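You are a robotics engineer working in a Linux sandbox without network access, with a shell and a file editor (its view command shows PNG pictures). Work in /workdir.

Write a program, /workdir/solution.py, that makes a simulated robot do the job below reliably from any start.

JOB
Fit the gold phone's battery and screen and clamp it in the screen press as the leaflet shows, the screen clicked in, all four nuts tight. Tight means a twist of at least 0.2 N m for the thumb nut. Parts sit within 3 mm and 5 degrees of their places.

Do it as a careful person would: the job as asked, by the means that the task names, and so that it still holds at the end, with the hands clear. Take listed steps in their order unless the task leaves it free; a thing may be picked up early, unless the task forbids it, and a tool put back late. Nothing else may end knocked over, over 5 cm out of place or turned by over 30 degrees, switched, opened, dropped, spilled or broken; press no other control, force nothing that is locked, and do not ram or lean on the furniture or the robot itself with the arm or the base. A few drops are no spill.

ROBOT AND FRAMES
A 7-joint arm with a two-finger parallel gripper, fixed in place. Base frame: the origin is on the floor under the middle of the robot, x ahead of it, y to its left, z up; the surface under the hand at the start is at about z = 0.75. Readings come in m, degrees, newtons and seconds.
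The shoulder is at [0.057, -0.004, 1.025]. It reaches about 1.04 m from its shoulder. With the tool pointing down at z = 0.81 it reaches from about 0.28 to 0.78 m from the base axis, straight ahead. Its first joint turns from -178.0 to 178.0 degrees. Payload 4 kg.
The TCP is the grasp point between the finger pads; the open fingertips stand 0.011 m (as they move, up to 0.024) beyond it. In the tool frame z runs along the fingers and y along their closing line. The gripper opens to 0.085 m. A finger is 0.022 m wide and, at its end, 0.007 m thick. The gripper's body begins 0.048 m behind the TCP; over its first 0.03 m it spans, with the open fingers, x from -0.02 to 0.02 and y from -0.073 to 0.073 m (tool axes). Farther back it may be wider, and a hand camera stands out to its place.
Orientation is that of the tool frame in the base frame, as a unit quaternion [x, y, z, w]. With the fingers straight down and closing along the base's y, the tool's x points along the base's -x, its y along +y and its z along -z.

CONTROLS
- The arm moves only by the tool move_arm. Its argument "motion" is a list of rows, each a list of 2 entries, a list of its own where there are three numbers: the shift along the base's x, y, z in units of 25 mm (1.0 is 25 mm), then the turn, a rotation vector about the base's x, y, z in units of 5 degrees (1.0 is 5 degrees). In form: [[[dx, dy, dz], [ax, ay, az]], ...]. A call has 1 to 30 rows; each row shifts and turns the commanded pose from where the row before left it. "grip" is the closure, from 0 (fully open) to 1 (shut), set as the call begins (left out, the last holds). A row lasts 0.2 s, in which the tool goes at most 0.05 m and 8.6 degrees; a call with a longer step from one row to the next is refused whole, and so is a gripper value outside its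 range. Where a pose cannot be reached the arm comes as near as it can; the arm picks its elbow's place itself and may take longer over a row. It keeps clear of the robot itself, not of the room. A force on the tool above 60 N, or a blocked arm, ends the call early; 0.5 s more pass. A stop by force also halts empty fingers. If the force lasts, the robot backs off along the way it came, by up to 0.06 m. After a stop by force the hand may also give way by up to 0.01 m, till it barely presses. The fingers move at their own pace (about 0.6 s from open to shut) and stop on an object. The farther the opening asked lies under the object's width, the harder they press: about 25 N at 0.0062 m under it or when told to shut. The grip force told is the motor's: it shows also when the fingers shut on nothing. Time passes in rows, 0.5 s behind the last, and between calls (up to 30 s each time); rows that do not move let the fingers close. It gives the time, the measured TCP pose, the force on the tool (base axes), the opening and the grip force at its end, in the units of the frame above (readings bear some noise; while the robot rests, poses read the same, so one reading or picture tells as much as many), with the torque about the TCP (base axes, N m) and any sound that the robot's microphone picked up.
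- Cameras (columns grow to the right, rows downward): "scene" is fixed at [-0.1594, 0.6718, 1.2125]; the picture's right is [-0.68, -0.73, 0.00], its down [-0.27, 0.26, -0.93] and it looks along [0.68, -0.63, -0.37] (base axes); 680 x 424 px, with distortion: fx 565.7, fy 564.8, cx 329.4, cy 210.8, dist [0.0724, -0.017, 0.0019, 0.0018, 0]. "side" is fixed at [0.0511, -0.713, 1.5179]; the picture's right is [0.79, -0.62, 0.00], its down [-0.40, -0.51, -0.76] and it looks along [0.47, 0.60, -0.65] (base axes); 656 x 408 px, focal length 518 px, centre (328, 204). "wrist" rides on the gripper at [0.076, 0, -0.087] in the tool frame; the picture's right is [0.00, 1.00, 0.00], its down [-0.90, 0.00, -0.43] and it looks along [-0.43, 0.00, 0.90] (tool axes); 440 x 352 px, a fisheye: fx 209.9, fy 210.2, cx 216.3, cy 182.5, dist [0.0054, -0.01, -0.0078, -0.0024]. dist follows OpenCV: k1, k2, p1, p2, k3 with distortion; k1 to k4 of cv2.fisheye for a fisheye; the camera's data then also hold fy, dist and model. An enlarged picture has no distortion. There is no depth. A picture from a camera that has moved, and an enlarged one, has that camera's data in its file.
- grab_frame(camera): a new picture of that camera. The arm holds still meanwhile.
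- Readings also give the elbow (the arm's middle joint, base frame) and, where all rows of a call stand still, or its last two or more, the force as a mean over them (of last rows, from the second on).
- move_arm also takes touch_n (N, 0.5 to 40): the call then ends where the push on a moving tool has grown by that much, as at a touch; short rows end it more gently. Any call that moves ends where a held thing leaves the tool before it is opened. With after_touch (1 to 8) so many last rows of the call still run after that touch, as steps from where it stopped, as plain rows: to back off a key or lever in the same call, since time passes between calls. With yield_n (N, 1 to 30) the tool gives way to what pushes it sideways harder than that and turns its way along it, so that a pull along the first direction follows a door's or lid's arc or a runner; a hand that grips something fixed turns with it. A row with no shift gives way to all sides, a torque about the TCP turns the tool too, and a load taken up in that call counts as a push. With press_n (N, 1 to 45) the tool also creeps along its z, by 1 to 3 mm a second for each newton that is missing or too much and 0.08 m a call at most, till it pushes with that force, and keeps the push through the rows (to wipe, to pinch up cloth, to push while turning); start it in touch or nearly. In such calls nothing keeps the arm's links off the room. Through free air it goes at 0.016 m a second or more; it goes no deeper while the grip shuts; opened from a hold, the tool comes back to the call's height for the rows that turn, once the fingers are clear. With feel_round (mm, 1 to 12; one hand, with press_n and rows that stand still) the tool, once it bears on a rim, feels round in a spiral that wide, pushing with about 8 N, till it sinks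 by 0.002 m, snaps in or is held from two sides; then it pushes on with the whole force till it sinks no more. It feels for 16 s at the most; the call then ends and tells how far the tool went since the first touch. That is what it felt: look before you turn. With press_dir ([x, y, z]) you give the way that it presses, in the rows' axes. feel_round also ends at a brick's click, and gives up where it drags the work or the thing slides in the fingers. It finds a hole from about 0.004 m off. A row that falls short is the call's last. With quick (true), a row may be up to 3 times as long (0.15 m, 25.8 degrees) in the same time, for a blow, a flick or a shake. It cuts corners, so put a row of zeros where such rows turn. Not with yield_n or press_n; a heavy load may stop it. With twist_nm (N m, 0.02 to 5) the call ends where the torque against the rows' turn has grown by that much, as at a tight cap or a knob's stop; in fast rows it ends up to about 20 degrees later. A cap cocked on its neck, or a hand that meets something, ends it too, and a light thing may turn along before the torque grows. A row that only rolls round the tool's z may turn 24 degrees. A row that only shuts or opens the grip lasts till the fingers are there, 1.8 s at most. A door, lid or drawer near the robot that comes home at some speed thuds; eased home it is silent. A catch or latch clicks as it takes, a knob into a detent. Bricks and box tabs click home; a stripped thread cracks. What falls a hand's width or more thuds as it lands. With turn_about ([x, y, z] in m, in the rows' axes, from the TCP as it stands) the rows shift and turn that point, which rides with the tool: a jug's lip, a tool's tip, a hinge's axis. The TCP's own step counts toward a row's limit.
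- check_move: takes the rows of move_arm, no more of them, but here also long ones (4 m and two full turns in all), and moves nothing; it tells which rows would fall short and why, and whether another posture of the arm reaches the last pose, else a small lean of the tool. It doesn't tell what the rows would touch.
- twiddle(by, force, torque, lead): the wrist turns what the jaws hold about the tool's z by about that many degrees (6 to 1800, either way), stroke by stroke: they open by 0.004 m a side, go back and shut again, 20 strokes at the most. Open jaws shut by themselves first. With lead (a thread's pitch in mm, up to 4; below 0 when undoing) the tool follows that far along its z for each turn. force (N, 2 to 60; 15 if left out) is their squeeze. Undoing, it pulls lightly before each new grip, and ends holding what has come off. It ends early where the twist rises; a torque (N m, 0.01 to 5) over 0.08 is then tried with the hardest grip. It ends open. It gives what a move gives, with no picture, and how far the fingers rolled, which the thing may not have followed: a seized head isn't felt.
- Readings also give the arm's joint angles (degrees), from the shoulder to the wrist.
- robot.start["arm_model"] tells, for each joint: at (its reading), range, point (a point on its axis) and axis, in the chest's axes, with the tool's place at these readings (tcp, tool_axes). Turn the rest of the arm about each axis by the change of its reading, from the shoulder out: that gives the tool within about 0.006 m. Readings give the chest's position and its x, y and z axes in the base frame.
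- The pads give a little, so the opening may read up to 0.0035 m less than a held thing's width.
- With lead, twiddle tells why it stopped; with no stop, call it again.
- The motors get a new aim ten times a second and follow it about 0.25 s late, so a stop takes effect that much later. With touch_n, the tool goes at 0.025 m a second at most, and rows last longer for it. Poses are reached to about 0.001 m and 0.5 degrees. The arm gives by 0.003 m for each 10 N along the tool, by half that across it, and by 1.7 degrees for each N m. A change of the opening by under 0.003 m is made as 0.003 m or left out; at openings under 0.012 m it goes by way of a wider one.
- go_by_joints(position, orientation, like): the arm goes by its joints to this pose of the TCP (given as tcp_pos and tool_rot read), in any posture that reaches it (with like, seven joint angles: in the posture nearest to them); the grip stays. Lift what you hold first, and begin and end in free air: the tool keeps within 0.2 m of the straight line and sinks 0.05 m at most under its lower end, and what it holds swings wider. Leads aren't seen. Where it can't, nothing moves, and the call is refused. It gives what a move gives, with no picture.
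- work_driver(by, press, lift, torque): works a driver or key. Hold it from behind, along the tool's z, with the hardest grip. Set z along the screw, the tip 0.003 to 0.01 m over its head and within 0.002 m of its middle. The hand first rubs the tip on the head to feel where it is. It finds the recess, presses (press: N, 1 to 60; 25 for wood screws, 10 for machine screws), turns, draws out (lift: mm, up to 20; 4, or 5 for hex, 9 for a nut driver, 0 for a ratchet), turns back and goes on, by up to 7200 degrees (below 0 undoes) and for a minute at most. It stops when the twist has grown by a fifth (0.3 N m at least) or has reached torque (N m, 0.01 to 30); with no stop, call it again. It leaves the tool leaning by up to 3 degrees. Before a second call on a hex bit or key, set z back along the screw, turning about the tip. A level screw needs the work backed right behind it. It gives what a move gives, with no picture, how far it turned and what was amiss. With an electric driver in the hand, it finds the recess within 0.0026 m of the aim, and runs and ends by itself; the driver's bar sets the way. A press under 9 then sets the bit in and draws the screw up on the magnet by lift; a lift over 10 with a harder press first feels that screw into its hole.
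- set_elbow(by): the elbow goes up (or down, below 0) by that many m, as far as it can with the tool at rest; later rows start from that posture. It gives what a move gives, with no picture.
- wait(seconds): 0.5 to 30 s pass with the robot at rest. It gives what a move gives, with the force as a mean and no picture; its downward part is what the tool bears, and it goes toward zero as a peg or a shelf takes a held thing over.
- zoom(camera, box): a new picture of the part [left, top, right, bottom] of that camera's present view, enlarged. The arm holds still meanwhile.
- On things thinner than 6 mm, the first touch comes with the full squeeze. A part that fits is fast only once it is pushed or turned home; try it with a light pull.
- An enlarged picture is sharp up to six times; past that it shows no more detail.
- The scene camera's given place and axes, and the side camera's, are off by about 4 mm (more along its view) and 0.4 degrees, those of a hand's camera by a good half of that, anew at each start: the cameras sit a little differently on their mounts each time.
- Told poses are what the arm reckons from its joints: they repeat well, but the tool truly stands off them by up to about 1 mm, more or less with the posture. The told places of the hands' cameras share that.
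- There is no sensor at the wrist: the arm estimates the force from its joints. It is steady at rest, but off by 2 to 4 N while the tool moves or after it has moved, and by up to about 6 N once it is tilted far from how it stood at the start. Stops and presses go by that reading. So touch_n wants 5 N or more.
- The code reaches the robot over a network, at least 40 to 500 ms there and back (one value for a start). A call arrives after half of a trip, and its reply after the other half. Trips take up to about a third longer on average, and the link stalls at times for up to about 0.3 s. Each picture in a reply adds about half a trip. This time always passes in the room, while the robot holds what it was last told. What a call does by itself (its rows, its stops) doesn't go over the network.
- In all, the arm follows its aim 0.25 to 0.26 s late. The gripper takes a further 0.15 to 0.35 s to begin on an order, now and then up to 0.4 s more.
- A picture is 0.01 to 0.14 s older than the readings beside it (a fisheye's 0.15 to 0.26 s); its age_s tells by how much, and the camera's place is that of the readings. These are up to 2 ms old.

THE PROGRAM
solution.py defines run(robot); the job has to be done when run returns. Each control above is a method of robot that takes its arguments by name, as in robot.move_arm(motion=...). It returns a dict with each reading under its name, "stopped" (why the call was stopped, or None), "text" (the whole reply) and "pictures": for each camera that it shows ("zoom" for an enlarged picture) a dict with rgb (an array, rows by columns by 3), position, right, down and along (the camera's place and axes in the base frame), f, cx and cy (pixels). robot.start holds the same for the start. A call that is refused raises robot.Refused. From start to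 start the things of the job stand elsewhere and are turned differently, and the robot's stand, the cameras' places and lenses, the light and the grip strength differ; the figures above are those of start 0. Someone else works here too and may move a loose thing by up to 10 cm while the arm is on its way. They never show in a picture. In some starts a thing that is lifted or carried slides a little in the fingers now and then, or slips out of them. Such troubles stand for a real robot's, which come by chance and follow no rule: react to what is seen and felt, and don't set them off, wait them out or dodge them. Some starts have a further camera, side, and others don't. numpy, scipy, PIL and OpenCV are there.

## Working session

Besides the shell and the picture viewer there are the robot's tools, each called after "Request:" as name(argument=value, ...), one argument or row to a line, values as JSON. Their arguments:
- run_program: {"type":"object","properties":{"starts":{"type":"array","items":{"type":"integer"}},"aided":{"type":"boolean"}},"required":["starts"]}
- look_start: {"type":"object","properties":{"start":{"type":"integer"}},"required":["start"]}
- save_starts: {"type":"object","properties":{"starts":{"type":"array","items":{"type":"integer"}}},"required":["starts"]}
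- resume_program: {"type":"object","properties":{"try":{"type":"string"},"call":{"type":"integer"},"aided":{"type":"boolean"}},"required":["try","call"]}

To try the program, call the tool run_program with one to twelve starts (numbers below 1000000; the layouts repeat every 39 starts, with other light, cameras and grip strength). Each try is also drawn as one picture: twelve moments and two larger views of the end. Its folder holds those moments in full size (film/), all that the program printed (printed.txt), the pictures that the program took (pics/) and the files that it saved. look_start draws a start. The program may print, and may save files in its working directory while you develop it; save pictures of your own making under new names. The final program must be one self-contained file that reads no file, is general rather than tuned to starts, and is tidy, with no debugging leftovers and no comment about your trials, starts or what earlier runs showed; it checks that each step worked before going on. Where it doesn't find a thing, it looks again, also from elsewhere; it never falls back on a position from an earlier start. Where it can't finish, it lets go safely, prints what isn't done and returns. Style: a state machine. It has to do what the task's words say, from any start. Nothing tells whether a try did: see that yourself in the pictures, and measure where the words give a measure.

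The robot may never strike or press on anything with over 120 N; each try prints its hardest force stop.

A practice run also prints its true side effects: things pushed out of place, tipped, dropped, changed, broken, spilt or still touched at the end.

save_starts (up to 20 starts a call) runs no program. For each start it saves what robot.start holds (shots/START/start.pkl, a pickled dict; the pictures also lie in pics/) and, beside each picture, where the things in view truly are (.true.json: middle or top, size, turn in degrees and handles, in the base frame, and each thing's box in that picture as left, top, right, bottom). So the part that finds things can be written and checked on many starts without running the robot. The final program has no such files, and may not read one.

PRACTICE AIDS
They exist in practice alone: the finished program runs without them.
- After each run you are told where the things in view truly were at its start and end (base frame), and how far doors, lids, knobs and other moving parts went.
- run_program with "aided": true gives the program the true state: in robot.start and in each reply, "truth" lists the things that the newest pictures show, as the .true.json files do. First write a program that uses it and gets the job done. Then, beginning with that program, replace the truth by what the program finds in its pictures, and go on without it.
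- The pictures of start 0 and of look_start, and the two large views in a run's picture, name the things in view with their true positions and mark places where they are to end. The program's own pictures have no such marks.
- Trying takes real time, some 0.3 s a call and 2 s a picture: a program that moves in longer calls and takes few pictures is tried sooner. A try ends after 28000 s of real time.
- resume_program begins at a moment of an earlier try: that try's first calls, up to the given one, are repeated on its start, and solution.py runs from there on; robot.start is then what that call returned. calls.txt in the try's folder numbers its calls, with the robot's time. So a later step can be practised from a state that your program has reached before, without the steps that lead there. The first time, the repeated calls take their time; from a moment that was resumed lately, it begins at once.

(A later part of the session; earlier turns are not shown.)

View /workdir/pics/a.png

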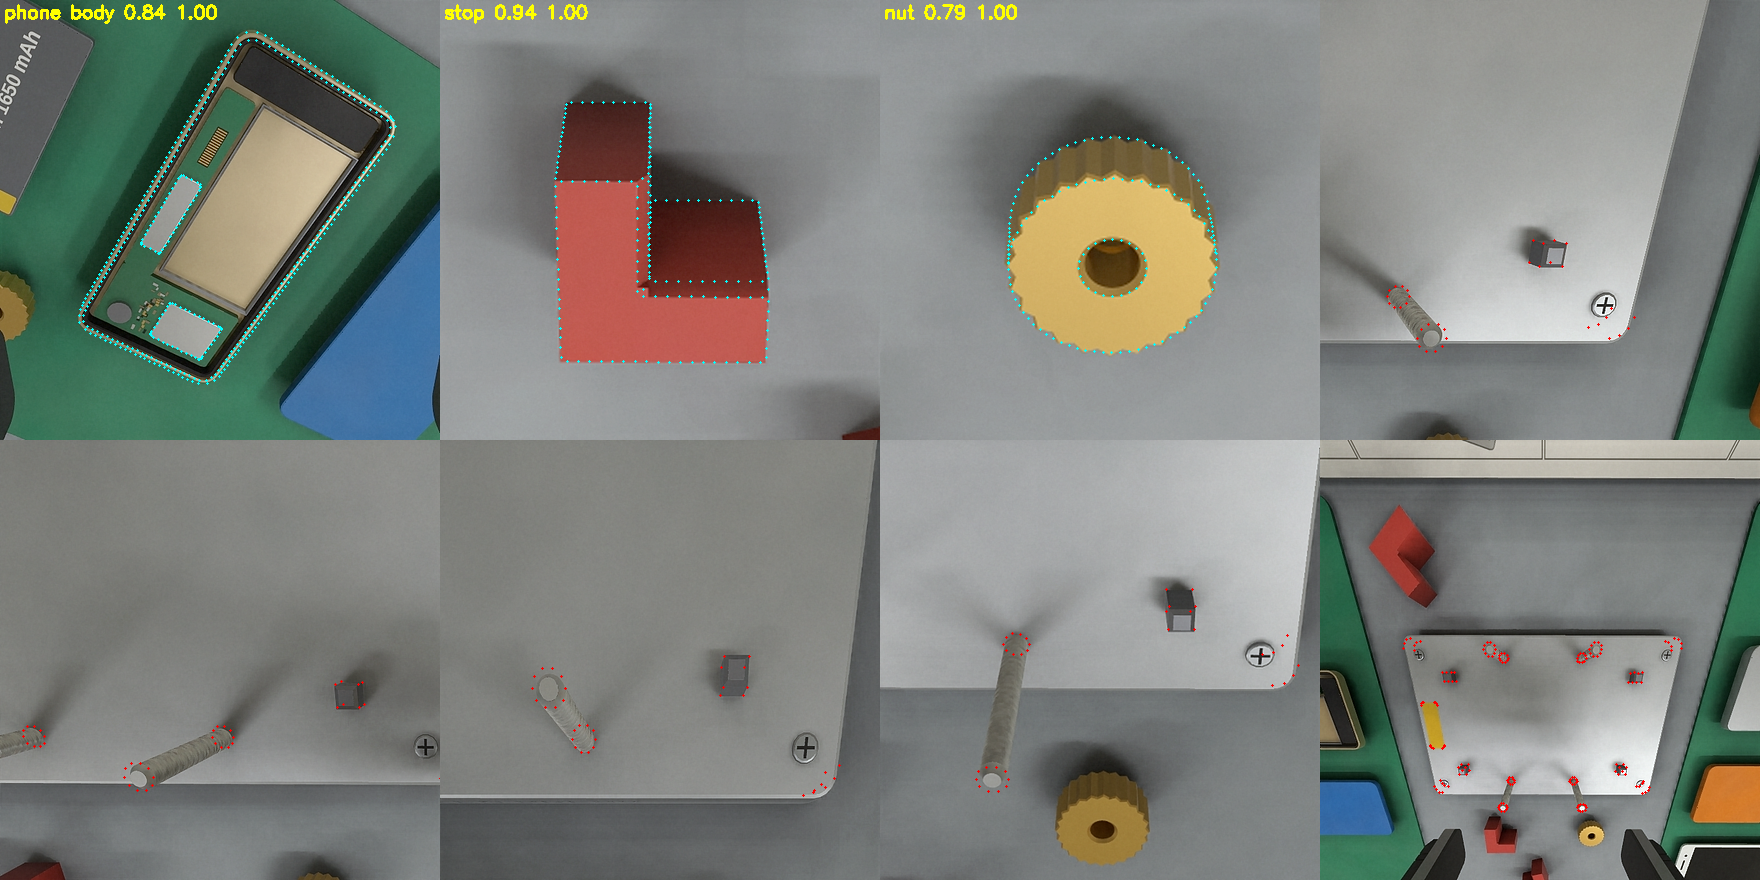

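```bash
cd /workdir && ls -la . src dev runs | head -100
```

```text
.:
total 44
drwxr-xr-x  8 agent agent 4096 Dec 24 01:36 .
drwxr-xr-x 22 root  root  4096 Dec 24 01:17 ..
drwxr-xr-x  2 agent agent 4096 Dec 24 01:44 dev
drwxr-xr-x  2 agent agent 4096 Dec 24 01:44 pics
drwxr-xr-x 11 agent agent 4096 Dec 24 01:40 runs
drwxr-xr-x 22 agent agent 4096 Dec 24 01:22 shots
-rw-r--r--  1 agent agent 4176 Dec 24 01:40 solution.py
drwxr-xr-x  2 agent agent 4096 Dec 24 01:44 src
drwxr-xr-x  3 agent agent 4096 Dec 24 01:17 start0

dev:
total 60
drwxr-xr-x 2 agent agent 4096 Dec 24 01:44 .
drwxr-xr-x 8 agent agent 4096 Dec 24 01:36 ..
-rw-r--r-- 1 agent agent 2041 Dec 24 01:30 ba0.py
-rw-r--r-- 1 agent agent 2793 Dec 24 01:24 base0.py
-rw-r--r-- 1 agent agent 2464 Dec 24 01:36 cal1.py
-rw-r--r-- 1 agent agent  819 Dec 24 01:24 e1.py
-rw-r--r-- 1 agent agent 2122 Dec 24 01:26 e2.py
-rw-r--r-- 1 agent agent 1859 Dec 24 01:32 e3.py
-rw-r--r-- 1 agent agent  957 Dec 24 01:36 e4.py
-rw-r--r-- 1 agent agent 1383 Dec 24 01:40 e5.py
-rw-r--r-- 1 agent agent  538 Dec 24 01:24 mont.py
-rw-r--r-- 1 agent agent 1546 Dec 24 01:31 ortho0.py
-rw-r--r-- 1 agent agent 4022 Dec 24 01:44 t1.py
-rw-r--r-- 1 agent agent 1534 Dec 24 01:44 util.py
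-rw-r--r-- 1 agent agent 1464 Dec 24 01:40 v5.py

runs:
total 44
drwxr-xr-x 11 agent agent 4096 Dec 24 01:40 .
drwxr-xr-x  8 agent agent 4096 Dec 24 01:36 ..
drwxr-xr-x  4 agent agent 4096 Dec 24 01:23 002_start0
drwxr-xr-x  4 agent agent 4096 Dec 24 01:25 003_start0
drwxr-xr-x  4 agent agent 4096 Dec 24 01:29 004_start0
drwxr-xr-x  4 agent agent 4096 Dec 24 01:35 005_start0
drwxr-xr-x  4 agent agent 4096 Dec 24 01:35 005_start1
drwxr-xr-x  4 agent agent 4096 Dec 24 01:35 005_start4
drwxr-xr-x  4 agent agent 4096 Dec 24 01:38 006_start0
drwxr-xr-x  4 agent agent 4096 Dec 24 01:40 007_start0
drwxr-xr-x  4 agent agent 4096 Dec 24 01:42 008_start0

src:
total 40
drwxr-xr-x 2 agent agent  4096 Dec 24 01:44 .
drwxr-xr-x 8 agent agent  4096 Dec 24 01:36 ..
-rw-r--r-- 1 agent agent  5267 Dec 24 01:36 p1_core.py
-rw-r--r-- 1 agent agent 12031 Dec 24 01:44 p2_shapes.py
-rw-r--r-- 1 agent agent 10951 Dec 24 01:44 p3_vision.py
```

```bash
cd /workdir && cat src/p1_core.py src/p2_shapes.py
```

```text
"""Fits a phone's battery and screen and clamps the phone in the screen press.

Lengths are in mm, angles in degrees, and a pose is a 4 x 4 matrix.
"""
import itertools

import cv2
import numpy as np
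from scipy import ndimage
from scipy.optimize import least_squares
from scipy.spatial.transform import Rotation


class Trouble(Exception):
    """A step did not go as planned and may be tried again."""


# ---------------------------------------------------------------- geometry

UP = np.array([0.0, 0.0, 1.0])
TABLE_Z = 750.0
MAT_Z = TABLE_Z + 3.0


def norm(v):
    return float(np.linalg.norm(v))


def unit(v):
    v = np.asarray(v, float)
    return v / np.maximum(np.linalg.norm(v, axis=-1, keepdims=True), 1e-9)


def wrap(angle):
    return (angle + 180.0) % 360.0 - 180.0


def bearing(v):
    return float(np.degrees(np.arctan2(v[1], v[0])))


def angle_between(a, b):
    return float(np.degrees(np.arccos(np.clip(unit(a) @ unit(b), -1, 1))))


def shift(x=0.0, y=0.0, z=0.0):
    pose = np.eye(4)
    pose[:3, 3] = x, y, z
    return pose


def turn(x=0.0, y=0.0, z=0.0):
    """The pose of a rotation vector."""
    pose = np.eye(4)
    pose[:3, :3] = cv2.Rodrigues(np.radians([x, y, z]))[0]
    return pose


def turn_vector(pose):
    return Rotation.from_matrix(pose[:3, :3]).as_rotvec(degrees=True)


def swing(a, b):
    """The shortest rotation vector that takes direction a to direction b."""
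    return unit(np.cross(a, b)) * angle_between(a, b)


def level_pose(x, y, z, yaw):
    return shift(x, y, z) @ turn(z=yaw)


def inverse(pose):
    return np.linalg.inv(pose)


def apply(pose, points):
    return np.asarray(points, float) @ pose[:3, :3].T + pose[:3, 3]


def nudged(pose, step):
    """A pose shifted and turned in its own axes."""
    return pose @ shift(*step[:3]) @ turn(*step[3:])


def turned_about(pose, point, vector):
    return shift(*point) @ turn(*vector) @ shift(*-np.asarray(point)) @ pose


def placed(pose, point):
    """The same orientation at another point."""
    return shift(*(point - pose[:3, 3])) @ pose


def tilt_of(pose):
    return angle_between(pose[:3, 2], UP)


def grid(xs, ys, z=0.0):
    """Points of a level plane; rows follow y and columns follow x."""
    x, y = np.meshgrid(xs, ys)
    return np.stack([x, y, np.full(x.shape, float(z))], -1)


def span(half, step):
    count = int(round(half / step))
    return np.arange(-count, count + 1) * float(step)


def peak_offset(before, peak, after):
    """Where a parabola through three samples peaks, from the middle one."""
    return 0.5 * (before - after) / np.minimum(before - 2 * peak + after, -1e-9)


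# ---------------------------------------------------------------- pictures

class Picture:
    """One picture with its camera. For the hand camera, also the hand's pose and opening."""

    def __init__(self, data, mount=np.eye(4), tool=None, gap=None):
        self.rgb = np.asarray(data["rgb"], np.float32)
        self.told = shift(*np.asarray(data["position"]) * 1000.0)
        axes = np.array([data["right"], data["down"], data["along"]]).T
        self.told[:3, :3] = Rotation.from_matrix(axes).as_matrix()
        self.focal = np.array([data["f"], data.get("fy", data["f"])], float)
        self.centre = np.array([data["cx"], data["cy"]]) - 0.5
        self.fisheye = data.get("model") == "fisheye"
        self.dist = np.asarray(data.get("dist", np.zeros(5)), float)
        self.tool, self.gap = tool, gap
        self.set_mount(mount)

    def set_mount(self, mount):
        """Applies the offset between the told camera and the true one."""
        self.camera = self.told @ mount
        self.to_camera = inverse(self.camera)
        self.eye = self.camera[:3, 3]

    def pixels_of(self, local):
        """Pixels of points that are given in the camera's axes."""
        if self.fisheye:
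            radius = np.maximum(np.hypot(local[..., 0], local[..., 1]), 1e-9)
            theta = np.minimum(np.arctan2(radius, local[..., 2]), 1.4)
            bent = theta * np.polyval([*self.dist[3::-1], 1.0], theta ** 2)
            plane = local[..., :2] * (bent / radius)[..., None]
        else:
            plane = np.clip(local[..., :2] / np.maximum(local[..., 2:], 1.0), -9, 9)
            if self.dist.any():
                square = np.minimum((plane ** 2).sum(-1, keepdims=True), 1.0)
                plane = plane * (1 + self.dist[0] * square + self.dist[1] * square ** 2)
        return plane * self.focal + self.centre

    def project(self, points):
        return self.pixels_of(apply(self.to_camera, points))

    def contains(self, pixels, margin=2.0):
        size = np.array(self.rgb.shape[1::-1]) - 1
        inside = ((pixels >= margin) & (pixels <= size - margin)).all(-1)
        if self.fisheye:
            inside &= np.linalg.norm((pixels - self.centre) / self.focal, axis=-1) < 0.98
        return inside

    def sample(self, pixels, image=None):
        """Colours at a two-dimensional array of pixels."""
        pixels = pixels.astype(np.float32)
        return cv2.remap(self.rgb if image is None else image, pixels[..., 0], pixels[..., 1],
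                         cv2.INTER_LINEAR, borderMode=cv2.BORDER_REPLICATE)

    def colours(self, points):
        return self.sample(self.project(points))


# ---------------------------------------------------------------- colours

# Hue, saturation and brightness, each as (none, full, full, none); the bench top is grey 128.
ANY = (-2e3, -1e3, 1e3, 2e3)
COLOURS = {
    "red": ((-25, -15, 12, 19), (0.28, 0.42, 2, 3), (25, 45, 1e3, 2e3)),
    "orange": ((13, 20, 31, 36), (0.42, 0.58, 2, 3), (40, 70, 1e3, 2e3)),
    "brass": ((27, 33, 61, 78), (0.22, 0.36, 2, 3), (40, 70, 1e3, 2e3)),
    "yellow": ((32, 38, 58, 72), (0.3, 0.5, 2, 3), (80, 120, 1e3, 2e3)),
    "gold": ((20, 29, 65, 95), (0.1, 0.2, 0.6, 0.72), (30, 60, 1e3, 2e3)),
    "green": ((100, 125, 168, 182), (0.2, 0.35, 2, 3), (15, 30, 1e3, 2e3)),
    "blue": ((185, 198, 222, 232), (0.3, 0.45, 2, 3), (45, 75, 1e3, 2e3)),
    "grey": (ANY, (-2, -1, 0.15, 0.28), (65, 100, 1e3, 2e3)),
    "slate": (ANY, (-2, -1, 0.17, 0.32), (25, 50, 135, 185)),
    "white": (ANY, (-2, -1, 0.17, 0.32), (110, 160, 1e3, 2e3)),
    "black": (ANY, (-2, -1, 0.32, 0.55), (-2, -1, 72, 108)),
    "any": (ANY, ANY, ANY),
}


def likeness(rgb, colour):
    """How much each pixel of an image looks like a named colour, from 0 to 1."""
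    hsv = cv2.cvtColor(np.ascontiguousarray(rgb, np.float32), cv2.COLOR_RGB2HSV)
    hsv[..., 0] = (hsv[..., 0] + 60) % 360 - 60
    return np.prod([np.interp(hsv[..., i], band, (0, 1, 1, 0))
                    for i, band in enumerate(COLOURS[colour])], 0).astype(np.float32)


# ---------------------------------------------------------------- shapes

LIGHT, DARK = 1, -1


def rectangle(x0, x1, y0, y1, radius=0.0):
    """A counter-clockwise outline with rounded corners."""
    corners = [(x1 - radius, y1 - radius), (x0 + radius, y1 - radius),
               (x0 + radius, y0 + radius), (x1 - radius, y0 + radius)]
    steps = (0, 30, 60, 90) if radius else (0,)
    return np.array([(x + radius * np.cos(a), y + radius * np.sin(a))
                     for k, (x, y) in enumerate(corners) for a in np.radians(np.add(steps, 90 * k))])


def slab(length, width, radius=0.0):
    return rectangle(-length / 2, length / 2, -width / 2, width / 2, radius)


def circle(radius, x=0.0, y=0.0, count=24):
    a = np.linspace(0, 2 * np.pi, count, endpoint=False)
    return np.c_[np.cos(a), np.sin(a)] * radius / np.cos(np.pi / count) + (x, y)


def ring(outline, z):
    return np.c_[outline, np.full(len(outline), float(z))]


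def prism(outline, bottom, top):
    """A convex solid as planes (normal, offset) that are negative inside."""
    normals = unit(np.roll(outline, -1, 0) - outline) @ [[0, -1], [1, 0]]
    sides = np.c_[normals, np.zeros(len(outline)), -(normals * outline).sum(1)]
    return np.vstack([sides, [0, 0, 1, -top], [0, 0, -1, bottom]])


def hidden(points, eye, solids, margin):
    """Which points cannot be seen from the eye past solids that are grown by a margin."""
    result = np.zeros(len(points), bool)
    for planes in solids:
        here = points @ planes[:, :3].T + planes[:, 3] - margin
        slope = planes[:, :3] @ eye + planes[:, 3] - margin - here
        crossing = -here / np.where(np.abs(slope) < 1e-9, 1e-9, slope)
        result |= np.where(slope < 0, crossing, 0).max(1) < np.where(slope >= 0, crossing, 1).min(1)
    return result


class Shape:
    """Edges, solids and coloured patches of a thing. Its origin is the middle of its foot."""

    def __init__(self, rings, colour, solids=None, spacing=2.0, fillet=0.0):
        self.colour, self.spacing, self.fillet = colour, spacing, fillet
        self.corners = np.vstack(rings)
        self.size = np.ptp(self.corners, axis=0)
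        self.height = self.corners[:, 2].max()
        self.middle = np.array([0, 0, self.height - self.size[2] / 2])
        self.radius = np.linalg.norm(self.corners - self.middle, axis=1).max()
        widest = max(rings, key=lambda r: np.ptp(r[:, 0]))[:, :2]
        self.solids = solids or [prism(widest, rings[0][0, 2], self.height)]
        self.edges = np.zeros((0, 4, 3))  # point, direction and the normals of the two faces
        self.marks = np.zeros(0)  # 1 round a light mark, -1 round a dark one, 0 on the body's own edges
        self.patches = []
        self._loft(rings)
        self.surface = self._surface_points()

    def _add_edge(self, a, b, face, other_face, mark=0):
        count = max(1, int(norm(b - a) / self.spacing))
        rows = [(a + (b - a) * (k + 0.5) / count, unit(b - a), face, other_face) for k in range(count)]
        self.edges = np.concatenate([self.edges, rows])
        self.marks = np.r_[self.marks, [mark] * count]

    def _loft(self, rings):
        count = len(rings[0])
        bands = [unit(np.cross(np.roll(low, -1, 0) - low, high - low)) for low, high in zip(rings, rings[1:])]
        faces = [np.tile(-UP, (count, 1)), *bands, np.tile(UP, (count, 1))]
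        for level, points in enumerate(rings):
            below, above = faces[level], faces[level + 1]
            for k in range(count):
                if below[k] @ above[k] < 0.9:
                    self._add_edge(points[k], points[(k + 1) % count], below[k], above[k])
                if level < len(bands) and above[k - 1] @ above[k] < 0.999:
                    self._add_edge(points[k], rings[level + 1][k], above[k - 1], above[k])

    def _surface_points(self):
        axes = [np.linspace(low, high, int((high - low) / 4) + 2)
                for low, high in zip(self.corners.min(0), self.corners.max(0))]
        points = np.array(list(itertools.product(*axes)))
        depth = np.min([(points @ s[:, :3].T + s[:, 3]).max(1) for s in self.solids], 0)
        return np.vstack([points[(depth < 0.01) & (depth > -1.5)], self.corners, self.edges[::2, 0]])

    def mark(self, tone, outline, z=None):
        """Adds the outline of a light or dark area on the upper side."""
        points = ring(outline, self.height if z is None else z)
        for a, b in zip(points, np.roll(points, -1, 0)):
            self._add_edge(a, b, UP, unit(np.cross(b - a, UP)), tone)
        return self

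    def patch(self, colour, outline, hole=None, wanted=True):
        """Adds an area that, seen from above, has a colour (or has not)."""
        self.patches.append((colour, outline, hole, wanted))
        return self


def plain_slab(length, width, height, radius, fillet, colour):
    outline = slab(length, width, radius)
    return Shape([ring(outline, 0), ring(outline, height)], colour, fillet=fillet)


def one_colour_slab(length, width, height, radius, fillet, colour):
    return (plain_slab(length, width, height, radius, fillet, colour)
            .patch(colour, slab(length - 4, width - 4))
            .patch(colour, slab(length + 26, width + 26), slab(length + 8, width + 8), wanted=False))


def stop_shape():
    def outline(inner):
        return np.array([(-14, -14), (14, -14), (14, inner), (inner, inner), (inner, 14), (-14, 14)], float)

    arms = [np.vstack([prism(rectangle(-14, x, -14, y), 0, 24), [*unit(bevel), -20.5 / 2 ** 0.5]])
            for x, y, bevel in ((14, -2, (0, 1, 1)), (-2, 14, (1, 0, 1)))]
    rings = [ring(outline(-2), 0), ring(outline(-2), 22.5), ring(outline(-3.5), 24)]
    return (Shape(rings, "red", arms, 1.5)
            .patch("red", circle(9)).patch("red", circle(36), circle(28), wanted=False))


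def nut_shape():
    collar, head = circle(7.5, count=36), circle(12.6, count=36)
    rings = [ring(collar, 0), ring(collar, 6), ring(head, 6), ring(head, 16)]
    return (Shape(rings, "brass", [prism(collar, 0, 6), prism(head, 6, 16)], 1.0).mark(DARK, circle(4.1))
            .patch("brass", circle(11), circle(5)).patch("brass", circle(26), circle(19), wanted=False))


def body_shape():
    bay, speaker, shield = rectangle(-41, 25, -9, 23), rectangle(-55, -46, -21, 21), rectangle(37, 51, 0, 18)
    return (plain_slab(122, 58, 7.2, 6.5, 0.5, "gold").mark(DARK, slab(119, 55, 5), 6.8)
            .mark(LIGHT, rectangle(35.5, 52.5, -2.0, 20.0, 1), 4.5)
            .mark(LIGHT, rectangle(-10, 20, -22.5, -14.5, 1), 4.5)
            .patch("gold", bay).patch("black", speaker).patch("grey", shield))


def battery_shape():
    return (plain_slab(68, 34, 3.6, 1.5, 0.5, "any").mark(LIGHT, rectangle(26.2, 33.2, -16, 16))
            .patch("slate", rectangle(-32, 23, -15, 15), rectangle(-28, 20, -5, 3))
            .patch("yellow", rectangle(28, 32, -14, 14))
            .patch("yellow", rectangle(16, 44, -24, 24), rectangle(24, 36, -18, 18), wanted=False))


def screen_shape():
    glass = rectangle(-51.7, 46, -24.3, 24.3)
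    return (plain_slab(119, 55, 2, 5, 0.3, "white").mark(DARK, glass).patch("black", glass * 0.93)
            .patch("white", rectangle(48, 58, -24, 24)).patch("white", rectangle(-58, -53, -24, 24)))


STOP, NUT, BODY, BATTERY, SCREEN = stop_shape(), nut_shape(), body_shape(), battery_shape(), screen_shape()
PAD = one_colour_slab(122, 58, 5, 6.5, 1, "blue")
CUSHION = one_colour_slab(122, 58, 6, 6.5, 1, "orange")
PLATE = one_colour_slab(122, 58, 9, 6.5, 1, "grey")
BAR = (one_colour_slab(118, 18, 12, 3, 0.5, "black")
       .mark(DARK, circle(3.3, -48, 0, 20)).mark(DARK, circle(3.3, 48, 0, 20)))

# The press's frame: origin in the middle of its top, x toward its label, y toward the bench's front.
SIGNS = np.array([(1, -1), (-1, -1), (1, 1), (-1, 1)])
PRESS_HEIGHT, PEG_HEIGHT, STUD_HEIGHT = 14.0, 8.0, 48.0
SCREWS = ring(SIGNS * (88.0, 50.0), 1.6)
PEGS = SIGNS * (67.5, 35.5)
STUDS = SIGNS * (28.0, 48.0)
LABEL = rectangle(82, 94, -18, 18, 2)
PRESS = (Shape([ring(slab(196, 120, 6), -PRESS_HEIGHT), ring(slab(196, 120, 6), 0)], "grey")
         .patch("yellow", rectangle(84, 92, -16, 16))
         .patch("yellow", rectangle(72, 104, -28, 28), rectangle(80, 96, -20, 20), wanted=False)
         .patch("grey", rectangle(-110, 78, -70, 70))
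         .patch("green", rectangle(-200, 200, -110, 170), rectangle(-135, 135, -111, 171)))
BENCH = (-450.0, 430.0, -300.0, 238.0)
LEAFLET = np.array([[0, 0.894, 0.447, 129.7], [0, -1, 0, -330], [1, 0, 0, -216], [-1, 0, 0, -216],
                    [0, 0, 1, -262], [0, 0, -1, -PRESS_HEIGHT]])


def fixed_points():
    """Points on what stands fixed on the bench: the press, the leaflet and the tray beside the bench."""
    posts = [ring(circle(3, x, y, 6), z) for places, top in ((STUDS, STUD_HEIGHT), (PEGS, PEG_HEIGHT))
             for x, y in places for z in np.arange(top, 0, -4)]
    leaflet = [(x, -136 - rise / 2, rise - PRESS_HEIGHT) for x in span(216, 12) for rise in range(0, 281, 10)]
    props = [(x, y, rise - PRESS_HEIGHT) for x in (-216, 216) for rise in range(0, 200, 12)
             for y in np.arange(-136 - rise / 2, -330, -12)]
    tray = grid(np.arange(438, 600, 10), np.arange(-100, 200, 10), 22).reshape(-1, 3)
    return np.vstack([PRESS.surface[PRESS.surface[:, 2] > -12], *posts, leaflet, props, tray])


# ---------------------------------------------------------------- the hand's shape

OPEN = 85.0
CAMERA_IN_TOOL = shift(75.7, 0, -87.3) @ turn(y=-25.5) @ turn(z=90)


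def tip_length(gap):
    """How far the fingertips stand beyond the TCP at an opening."""
    return float(np.interp(gap, (0, 17, 34, 47, 60, 73, 85), (24.3, 24.3, 23.2, 21.5, 19.0, 15.5, 11.2)))


def hand_boxes(gap):
    """Boxes (x0, x1, y0, y1, z0, z1) round the hand, in the tool's axes. The first two are the pads."""
    half, tip = gap / 2, tip_length(gap)
    finger = [(-11, 11, half, half + 7, tip - 38, tip),
              (-7.5, 7.5, half + 7, half + 14, tip - 42, tip - 6.5),
              (-14, 14, half, half + 33, tip - 62, tip - 42),
              (-20, 20, half / 2, min(half + 55, 75), -96, tip - 58)]
    both = [(x0, x1, *sorted((side * y0, side * y1)), z0, z1)
            for x0, x1, y0, y1, z0, z1 in finger for side in (-1, 1)]
    return np.array(both + [(-18, 18, -42, 42, -100, -48), (-61, 40, -42, 42, -150, -90),
                            (58, 98, -15, 15, -124, -84), (-46, 86, -50, 50, -330, -143)], float)


def hand_solids(tool, gap):
    """The parts of the hand that its camera sees."""
    return [prism(rectangle(*box[:4]), *box[4:]) @ inverse(tool) for box in hand_boxes(gap)[:9]]
```

```bash
cd /workdir && cat src/p3_vision.py dev/util.py dev/base0.py
```

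```text
# ---------------------------------------------------------------- finding things

MAP_STEP = 2.0


class Map:
    """A picture laid flat on a level plane of a frame, with a mask of what was in view."""

    def __init__(self, picture, frame, bounds, blockers=(), step=MAP_STEP):
        self.frame, self.step = frame, step
        self.local = grid(np.arange(bounds[0], bounds[1], step), np.arange(bounds[2], bounds[3], step))
        points = apply(frame, self.local)
        pixels = picture.project(points)
        self.rgb = picture.sample(pixels)
        self.seen = picture.contains(pixels) & (unit(picture.eye - points)[..., 2] > 0.45)
        solids = [*blockers, *hand_solids(picture.tool, picture.gap)]
        self.seen[self.seen] = ~hidden(points[self.seen], picture.eye, solids, 2.0)

    def _patch_kernel(self, outline, hole, yaw):
        half = int(np.linalg.norm(outline, axis=1).max() / self.step) + 1
        fine = np.zeros((4 * (2 * half + 1),) * 2, np.float32)
        for polygon, value in ((outline, 1.0), (hole, 0.0)):
            if polygon is not None:
                corners = (polygon @ turn(z=yaw)[:2, :2].T / self.step + half + 0.5) * 4 - 0.5
                cv2.fillPoly(fine, [np.round(corners).astype(np.int32)], value)
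        kernel = cv2.resize(fine, None, fx=0.25, fy=0.25, interpolation=cv2.INTER_AREA)
        return kernel / kernel.sum()

    def spot(self, shape, yaws, least, most=8):
        """The best matches of a shape's coloured patches, as (score, pose of its top)."""
        seen = self.seen.astype(np.float32)
        layers = {colour: np.dstack([likeness(self.rgb, colour) * seen, seen]) for colour, *_ in shape.patches}
        best, best_yaw = np.zeros_like(seen), np.zeros_like(seen)
        for yaw in yaws:
            score = seen.copy()
            for colour, outline, hole, wanted in shape.patches:
                sums = cv2.filter2D(layers[colour], -1, self._patch_kernel(outline, hole, yaw),
                                    borderType=cv2.BORDER_CONSTANT)
                share = sums[..., 0] / np.maximum(sums[..., 1], 0.8 if wanted else 0.05)
                score *= share if wanted else (1 - share) ** 2
            best_yaw[score > best] = yaw
            best = np.maximum(best, score)
        best = cv2.GaussianBlur(best, (0, 0), 1.0)
        found = []
        while len(found) < most and best.max() >= least:
            index = np.unravel_index(best.argmax(), best.shape)
            pose = level_pose(*self.local[index], best_yaw[index])
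            found.append((float(best[index]), self.frame @ pose))
            near = np.abs(apply(inverse(pose), self.local))[..., :2] < shape.size[:2] * 0.6 + 6
            best[near.all(-1)] = 0
        return found


# ---------------------------------------------------------------- measuring things

PROFILE = np.arange(-20.0, 21.0)


class Fit:
    """A measured pose, the share of the shape's edges that agree with it, and the share that was in view."""

    def __init__(self, pose, support, in_view):
        self.pose, self.support, self.in_view = pose, support, in_view


def visible_edges(shape, pose, picture, blockers):
    """Indices of the edge points in view, and the share of them that nothing else hides."""
    points, _, face, other_face = shape.edges.transpose(1, 0, 2)
    eye = apply(inverse(pose), picture.eye)
    sight = unit(eye - points)
    front, other_front = (face * sight).sum(1) > 0, (other_face * sight).sum(1) > 0
    sharp = ((face * other_face).sum(1) < 0.8) & (shape.size[2] > 10)
    index = np.flatnonzero(np.where(shape.marks != 0, front, (front != other_front) | (front & sharp)))
    index = index[(shape.marks[index] != 0) | ~hidden(points[index], eye, shape.solids, -0.3)]
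    world = apply(pose, points[index])
    clear = picture.contains(picture.project(world), 5) & ~hidden(world, picture.eye, blockers, 0.7)
    return index[clear], clear.mean()


def match_edges(shape, pose, picture, index, reach):
    """Searches across each edge point for the picture's edge.

    Gives, in the shape's axes, the points, the directions of search, how far off the edges
    were found, how clear they were, and which of them are mere creases."""
    points, along, face, other_face = shape.edges[index].transpose(1, 0, 2)
    rays = apply(inverse(pose), picture.eye) - points
    across = unit(np.cross(rays, along))
    tone = shape.marks[index]
    marked = tone != 0
    bulge = (across * (other_face + face * ~marked[:, None])).sum(1)
    across *= np.where(bulge < 0, -1, 1)[:, None]
    outline = ((face * rays).sum(1) * (other_face * rays).sum(1) <= 0) & ~marked
    rounded = outline & ((face * other_face).sum(1) < 0.5)
    points = points - across * (shape.fillet * (np.abs(bulge) - 1) * rounded)[:, None]
    step = max(reach / 14, 0.5 * norm(rays.mean(0)) / picture.focal[0])
    colours = picture.colours(apply(pose, points[:, None] + across[:, None] * (PROFILE * step)[:, None]))
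    slope = ndimage.gaussian_filter1d(colours, 1.5, axis=1, order=1, mode="nearest")
    change = np.linalg.norm(slope, axis=-1)
    contrast = change / (ndimage.uniform_filter1d(colours.mean(-1), 9, axis=1) + 30)
    own = likeness(colours, shape.colour)
    inside, outside = np.maximum(np.roll(own, 2, 1), np.roll(own, 4, 1)), np.roll(own, -4, 1)
    beyond = np.where(outline[:, None], 1 - (0.25 if COLOURS[shape.colour][0] is ANY else 0.7) * outside, outside)
    gate = np.where(marked[:, None], slope.sum(-1) * tone[:, None] < 0, (0.1 + 0.9 * inside) * beyond)
    peaks = (change >= np.roll(change, 1, 1)) & (change > np.roll(change, -1, 1)) & (np.abs(PROFILE) <= 15)
    clarity = peaks * gate * contrast ** 2 / (contrast ** 2 + 0.025 ** 2)
    best = (clarity * contrast ** 0.25 * np.exp(-0.5 * (PROFILE * step / reach) ** 2)).argmax(1).clip(1, 39)
    rows = np.arange(len(best))
    fine = peak_offset(*(change[rows, best + k] for k in (-1, 0, 1))).clip(-1, 1)
    return points, across, (PROFILE[best] + fine) * step, clarity[rows, best], ~outline & ~marked


def fit_edges(shape, pose, pictures, spread, reaches=(4, 2.5, 1.5, 0.8, 0.6), blockers=(), anchor=None):
    """Moves a pose till the shape's edges lie on those of the pictures.

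    The spread tells how far it may plausibly shift and turn from the anchor, in the shape's axes."""
    anchor = pose if anchor is None else anchor
    prior = (0.5 / np.asarray(spread, float)) ** 2
    screens = [[*blockers, *hand_solids(p.tool, p.gap)] for p in pictures]
    for reach in reaches:
        views = [visible_edges(shape, pose, p, solids) for p, solids in zip(pictures, screens)]
        matches = [match_edges(shape, pose, p, index, reach) for p, (index, _) in zip(pictures, views)
                   if len(index) > 10]
        if not matches:
            return Fit(pose, 0.0, 0.0)
        points, across, offset, clarity, crease = (np.concatenate(column) for column in zip(*matches))
        lever = np.c_[across, np.radians(np.cross(points, across))]
        away = inverse(anchor) @ pose
        away = np.r_[away[:3, 3], turn_vector(away)]
        step = np.zeros(6)
        for scale in (1.0, 0.6, 0.35, 0.25):
            weight = clarity * np.where(crease, 0.3, 1) / (1 + ((offset - lever @ step) / (scale * reach)) ** 2) ** 2
            step = np.linalg.solve(lever.T @ (lever * weight[:, None]) + np.diag(prior),
                                   lever.T @ (weight * offset) - prior * away)
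        pose = nudged(pose, step)
    agrees = np.minimum(clarity * 2.5, 1) * np.exp(-((offset - lever @ step) / (0.5 * reaches[-1] + 0.35)) ** 2)
    return Fit(pose, float(agrees[~crease].mean()), float(np.mean([share for _, share in views])))


def best_fit(shape, guesses, pictures, spread, blockers=(), anchor=None):
    """Tries each guess roughly, then refines the most promising ones."""
    rough = [fit_edges(shape, guess, pictures, spread, (7, 5, 3, 1.5), blockers, anchor) for guess in guesses]
    rough.sort(key=lambda fit: -fit.support * min(1.0, 2 * fit.in_view))
    fine = [fit_edges(shape, fit.pose, pictures, spread, (2.5, 1.5, 0.8, 0.6), blockers, anchor)
            for fit in rough[:3]]
    return max(fine, key=lambda fit: fit.support * min(1.0, 2 * fit.in_view))


def find_screw(picture, press, screw, reach):
    """The pixel of the dark cross of one of the press's screws, or None."""
    step = 0.25
    offsets = span(reach + 4, step)
    points = apply(press, grid(offsets + screw[0], offsets + screw[1], screw[2]))
    middle = apply(press, [screw])
    if (not picture.contains(picture.project(middle), 8).all()
            or hidden(middle, picture.eye, hand_solids(picture.tool, picture.gap), 4.0).any()):
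        return None
    grey = cv2.GaussianBlur(picture.colours(points).mean(-1), (0, 0), 1.2)
    dark = cv2.morphologyEx(grey, cv2.MORPH_BLACKHAT, cv2.getStructuringElement(cv2.MORPH_ELLIPSE, (15, 15)))
    dark = cv2.GaussianBlur(dark, (0, 0), 5.5)
    yy, xx, xy = (ndimage.gaussian_filter(dark, 1.0, order=order) for order in ((2, 0), (0, 2), (1, 1)))
    roundness = -(xx + yy) / 2 - np.hypot((xx - yy) / 2, xy)
    allowed = (np.hypot(*np.meshgrid(offsets, offsets)) < reach) & (dark == ndimage.maximum_filter(dark, 5))
    row, column = np.unravel_index((roundness * allowed).argmax(), dark.shape)
    if not allowed[row, column] or dark[row, column] < 1.5:
        return None
    x = offsets[column] + step * peak_offset(*dark[row, column - 1:column + 2])
    y = offsets[row] + step * peak_offset(*dark[row - 1:row + 2, column])
    return picture.project(apply(press, screw + (x, y, 0)))


def calibrate(pictures, press):
    """Finds the press's pose and the hand camera's true mount from the screws in several views.

    Gives both, and how many sightings of screws agree with them."""
    def unpack(values):
        return nudged(np.eye(4), values[:6]), nudged(press, [*values[6:9], 0, 0, values[9]])

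    def misses(values):
        mount, pose = unpack(values)
        for picture in pictures:
            picture.set_mount(mount)
        return np.array([(pixel - picture.project(apply(pose, screw))) * 180 / picture.focal[0]
                         for picture, screw, pixel in sightings]).reshape(-1, 2)

    spread = np.array([3, 3, 4, 0.3, 0.3, 0.3, 20, 20, 0.4, 10])
    values = np.zeros(10)
    for reach, scales in ((9, (2.0, 0.5)), (4, (0.5, 0.25)), (2, (0.2,))):
        sightings = [(p, screw, find_screw(p, unpack(values)[1], screw, reach)) for p in pictures for screw in SCREWS]
        sightings = [s for s in sightings if s[2] is not None]
        for scale in scales:
            for _ in range(3):
                weight = 1 / np.sqrt(1 + (np.linalg.norm(misses(values), axis=1, keepdims=True) / scale) ** 2)
                values = least_squares(lambda v: np.r_[(misses(v) * weight).ravel(), 0.12 * v / spread], values).x
        agreeing = int((np.linalg.norm(misses(values), axis=1) < 0.5).sum())
    return *unpack(values), agreeing
import pickle,json,glob,sys,time
np.set_printoptions(precision=2,suppress=True,linewidth=200)
def truth(s):
    T={}
    for f in glob.glob(f'shots/{s}/pics/*.true.json'):
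        for t in json.load(open(f))['things']: T[(t['name'],tuple(t['centre']))]=t
    T=list(T.values()); g={t['name']:np.array(t['centre'])*1000 for t in T}
    yaw=bearing(g['slim battery']-g['silicone pad'])
    return T,level_pose(*g['silicone pad'][:2],764,yaw)@level_pose(80,-210,0,90)
def tool_of(read):
    tool=shift(*np.array(read['tcp_pos'])*1000); tool[:3,:3]=Rotation.from_quat(read['tool_rot']).as_matrix(); return tool
def sheet(ims,cols,out='pics/a.png',size=None):
    ims=[np.clip(i,0,255).astype('u1') for i in ims]
    if size: ims=[cv2.resize(i,(size,int(size*i.shape[0]/i.shape[1])),interpolation=cv2.INTER_AREA) for i in ims]
    H=max(i.shape[0] for i in ims); W=max(i.shape[1] for i in ims)
    ims=[np.pad(i,((0,H-i.shape[0]),(0,W-i.shape[1]),(0,0))) for i in ims]; ims+=[ims[0]*0]*(-len(ims)%cols)
    cv2.imwrite(out,np.vstack([np.hstack(ims[i:i+cols]) for i in range(0,len(ims),cols)])[...,::-1])
def overlay(shape,fit,p,text='',blockers=()):
    im=np.clip(255*(np.clip(p.rgb,0,255)/255)**.8,0,255).astype('u1').copy()
    idx,_=visible_edges(shape,fit.pose,p,[*blockers,*hand_solids(p.tool,p.gap)])
    for u in p.project(apply(fit.pose,shape.edges[idx,0])): cv2.circle(im,(int(round(u[0])),int(round(u[1]))),1,(0,255,255),-1)
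    cv2.putText(im,f'{text} {fit.support:.2f} {fit.in_view:.2f}',(4,18),0,.6,(255,255,0),2); return im
import numpy as np, cv2, pickle, time
from scipy.spatial.transform import Rotation as Rot
DOWN=np.array([[-1.,0,0],[0,1,0],[0,0,-1]])
def rz(d): return Rot.from_euler('z',d,degrees=True).as_matrix()
def down(yaw): return rz(yaw)@DOWN
class Arm:
    def __init__(s,robot):
        s.r=robot; s.last=robot.start
        s.K=None
        if 'wrist' in robot.start['pictures']: s.K=robot.start['pictures']['wrist']
        else: s.K=robot.grab_frame(camera='wrist')['pictures']['wrist']
        if 'tcp_pos' not in s.last: s.last=robot.wait(seconds=0.5)
    @property
    def p(s): return np.array(s.last['tcp_pos'])
    @property
    def R(s): return Rot.from_quat(s.last['tool_rot']).as_matrix()
    def rows(s,dp,rv=(0,0,0),step=0.045,ang=8,n=None):
        dp=np.array(dp,float); rv=np.array(rv,float)
        n=n or max(1,int(np.ceil(max(np.linalg.norm(dp)/step,np.linalg.norm(rv)/ang))))
        return [[(dp/n/0.025).tolist(),(rv/n/5).tolist()]]*n
    def mv(s,rows,say=None,**k):
        for i in range(0,len(rows),30):
            s.last=s.r.move_arm(motion=rows[i:i+30],**k)
            if s.last['stopped']: break
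        if say or s.last['stopped']: s.say(say)
        return s.last
    def say(s,tag=''):
        l=s.last
        extra=[x for x in l['text'].split('\n') if not x.startswith(('clock','tcp_pos','tool_rot','wrist_','finger_gap','gripper_force','joint','elbow','chest'))]
        print(tag,l['clock'],l['tcp_pos'],np.round(Rot.from_matrix(s.R@DOWN.T).as_euler('xyz',degrees=True),2),'F',l['wrist_force'],'T',l['wrist_torque'],'gap',l['finger_gap'],l['gripper_force'],extra)
    def go(s,p,R=None,step=0.045,**k):
        R=s.R if R is None else R
        rv=Rot.from_matrix(R@s.R.T).as_rotvec(degrees=True)
        return s.mv(s.rows(np.array(p)-s.p,rv,step),**k)
    def grip(s,gap,n=1,**k): return s.mv([[[0,0,0],[0,0,0]]]*n,grip=float(np.clip(1-gap/0.085,0,1)),**k)
    def wzoom(s,pt,half):
        R=s.R; c=s.p+R@[0.076,0,-0.087]
        A=R@np.array([[0,1,0],[-0.9027,0,-0.4302],[-0.4302,0,0.9027]]).T
        q=A.T@(np.array(pt)-c); r=np.hypot(*q[:2]); th=np.arctan2(r,q[2])
        u=s.K['cx']+s.K['f']*th*q[0]/r; v=s.K['cy']+s.K['f']*th*q[1]/r
        h=half/np.linalg.norm(q)*s.K['f']
        return s.r.zoom(camera='wrist',box=[int(max(0,u-h)),int(max(0,v-h)),int(min(440,u+h)),int(min(352,v+h))])
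    def szoom(s,pt,half,cam='scene'):
        if not hasattr(s,cam): setattr(s,cam,s.r.start['pictures'][cam] if cam in s.r.start['pictures'] else s.r.grab_frame(camera=cam)['pictures'][cam])
        K=getattr(s,cam); q=np.array([K['right'],K['down'],K['along']])@(np.array(pt)-K['position'])
        u=K['cx']+K['f']*q[0]/q[2]; v=K['cy']+K['f']*q[1]/q[2]; h=half/q[2]*K['f']
        return s.r.zoom(camera=cam,box=[int(u-h*1.6),int(v-h),int(u+h*1.6),int(v+h)])
```

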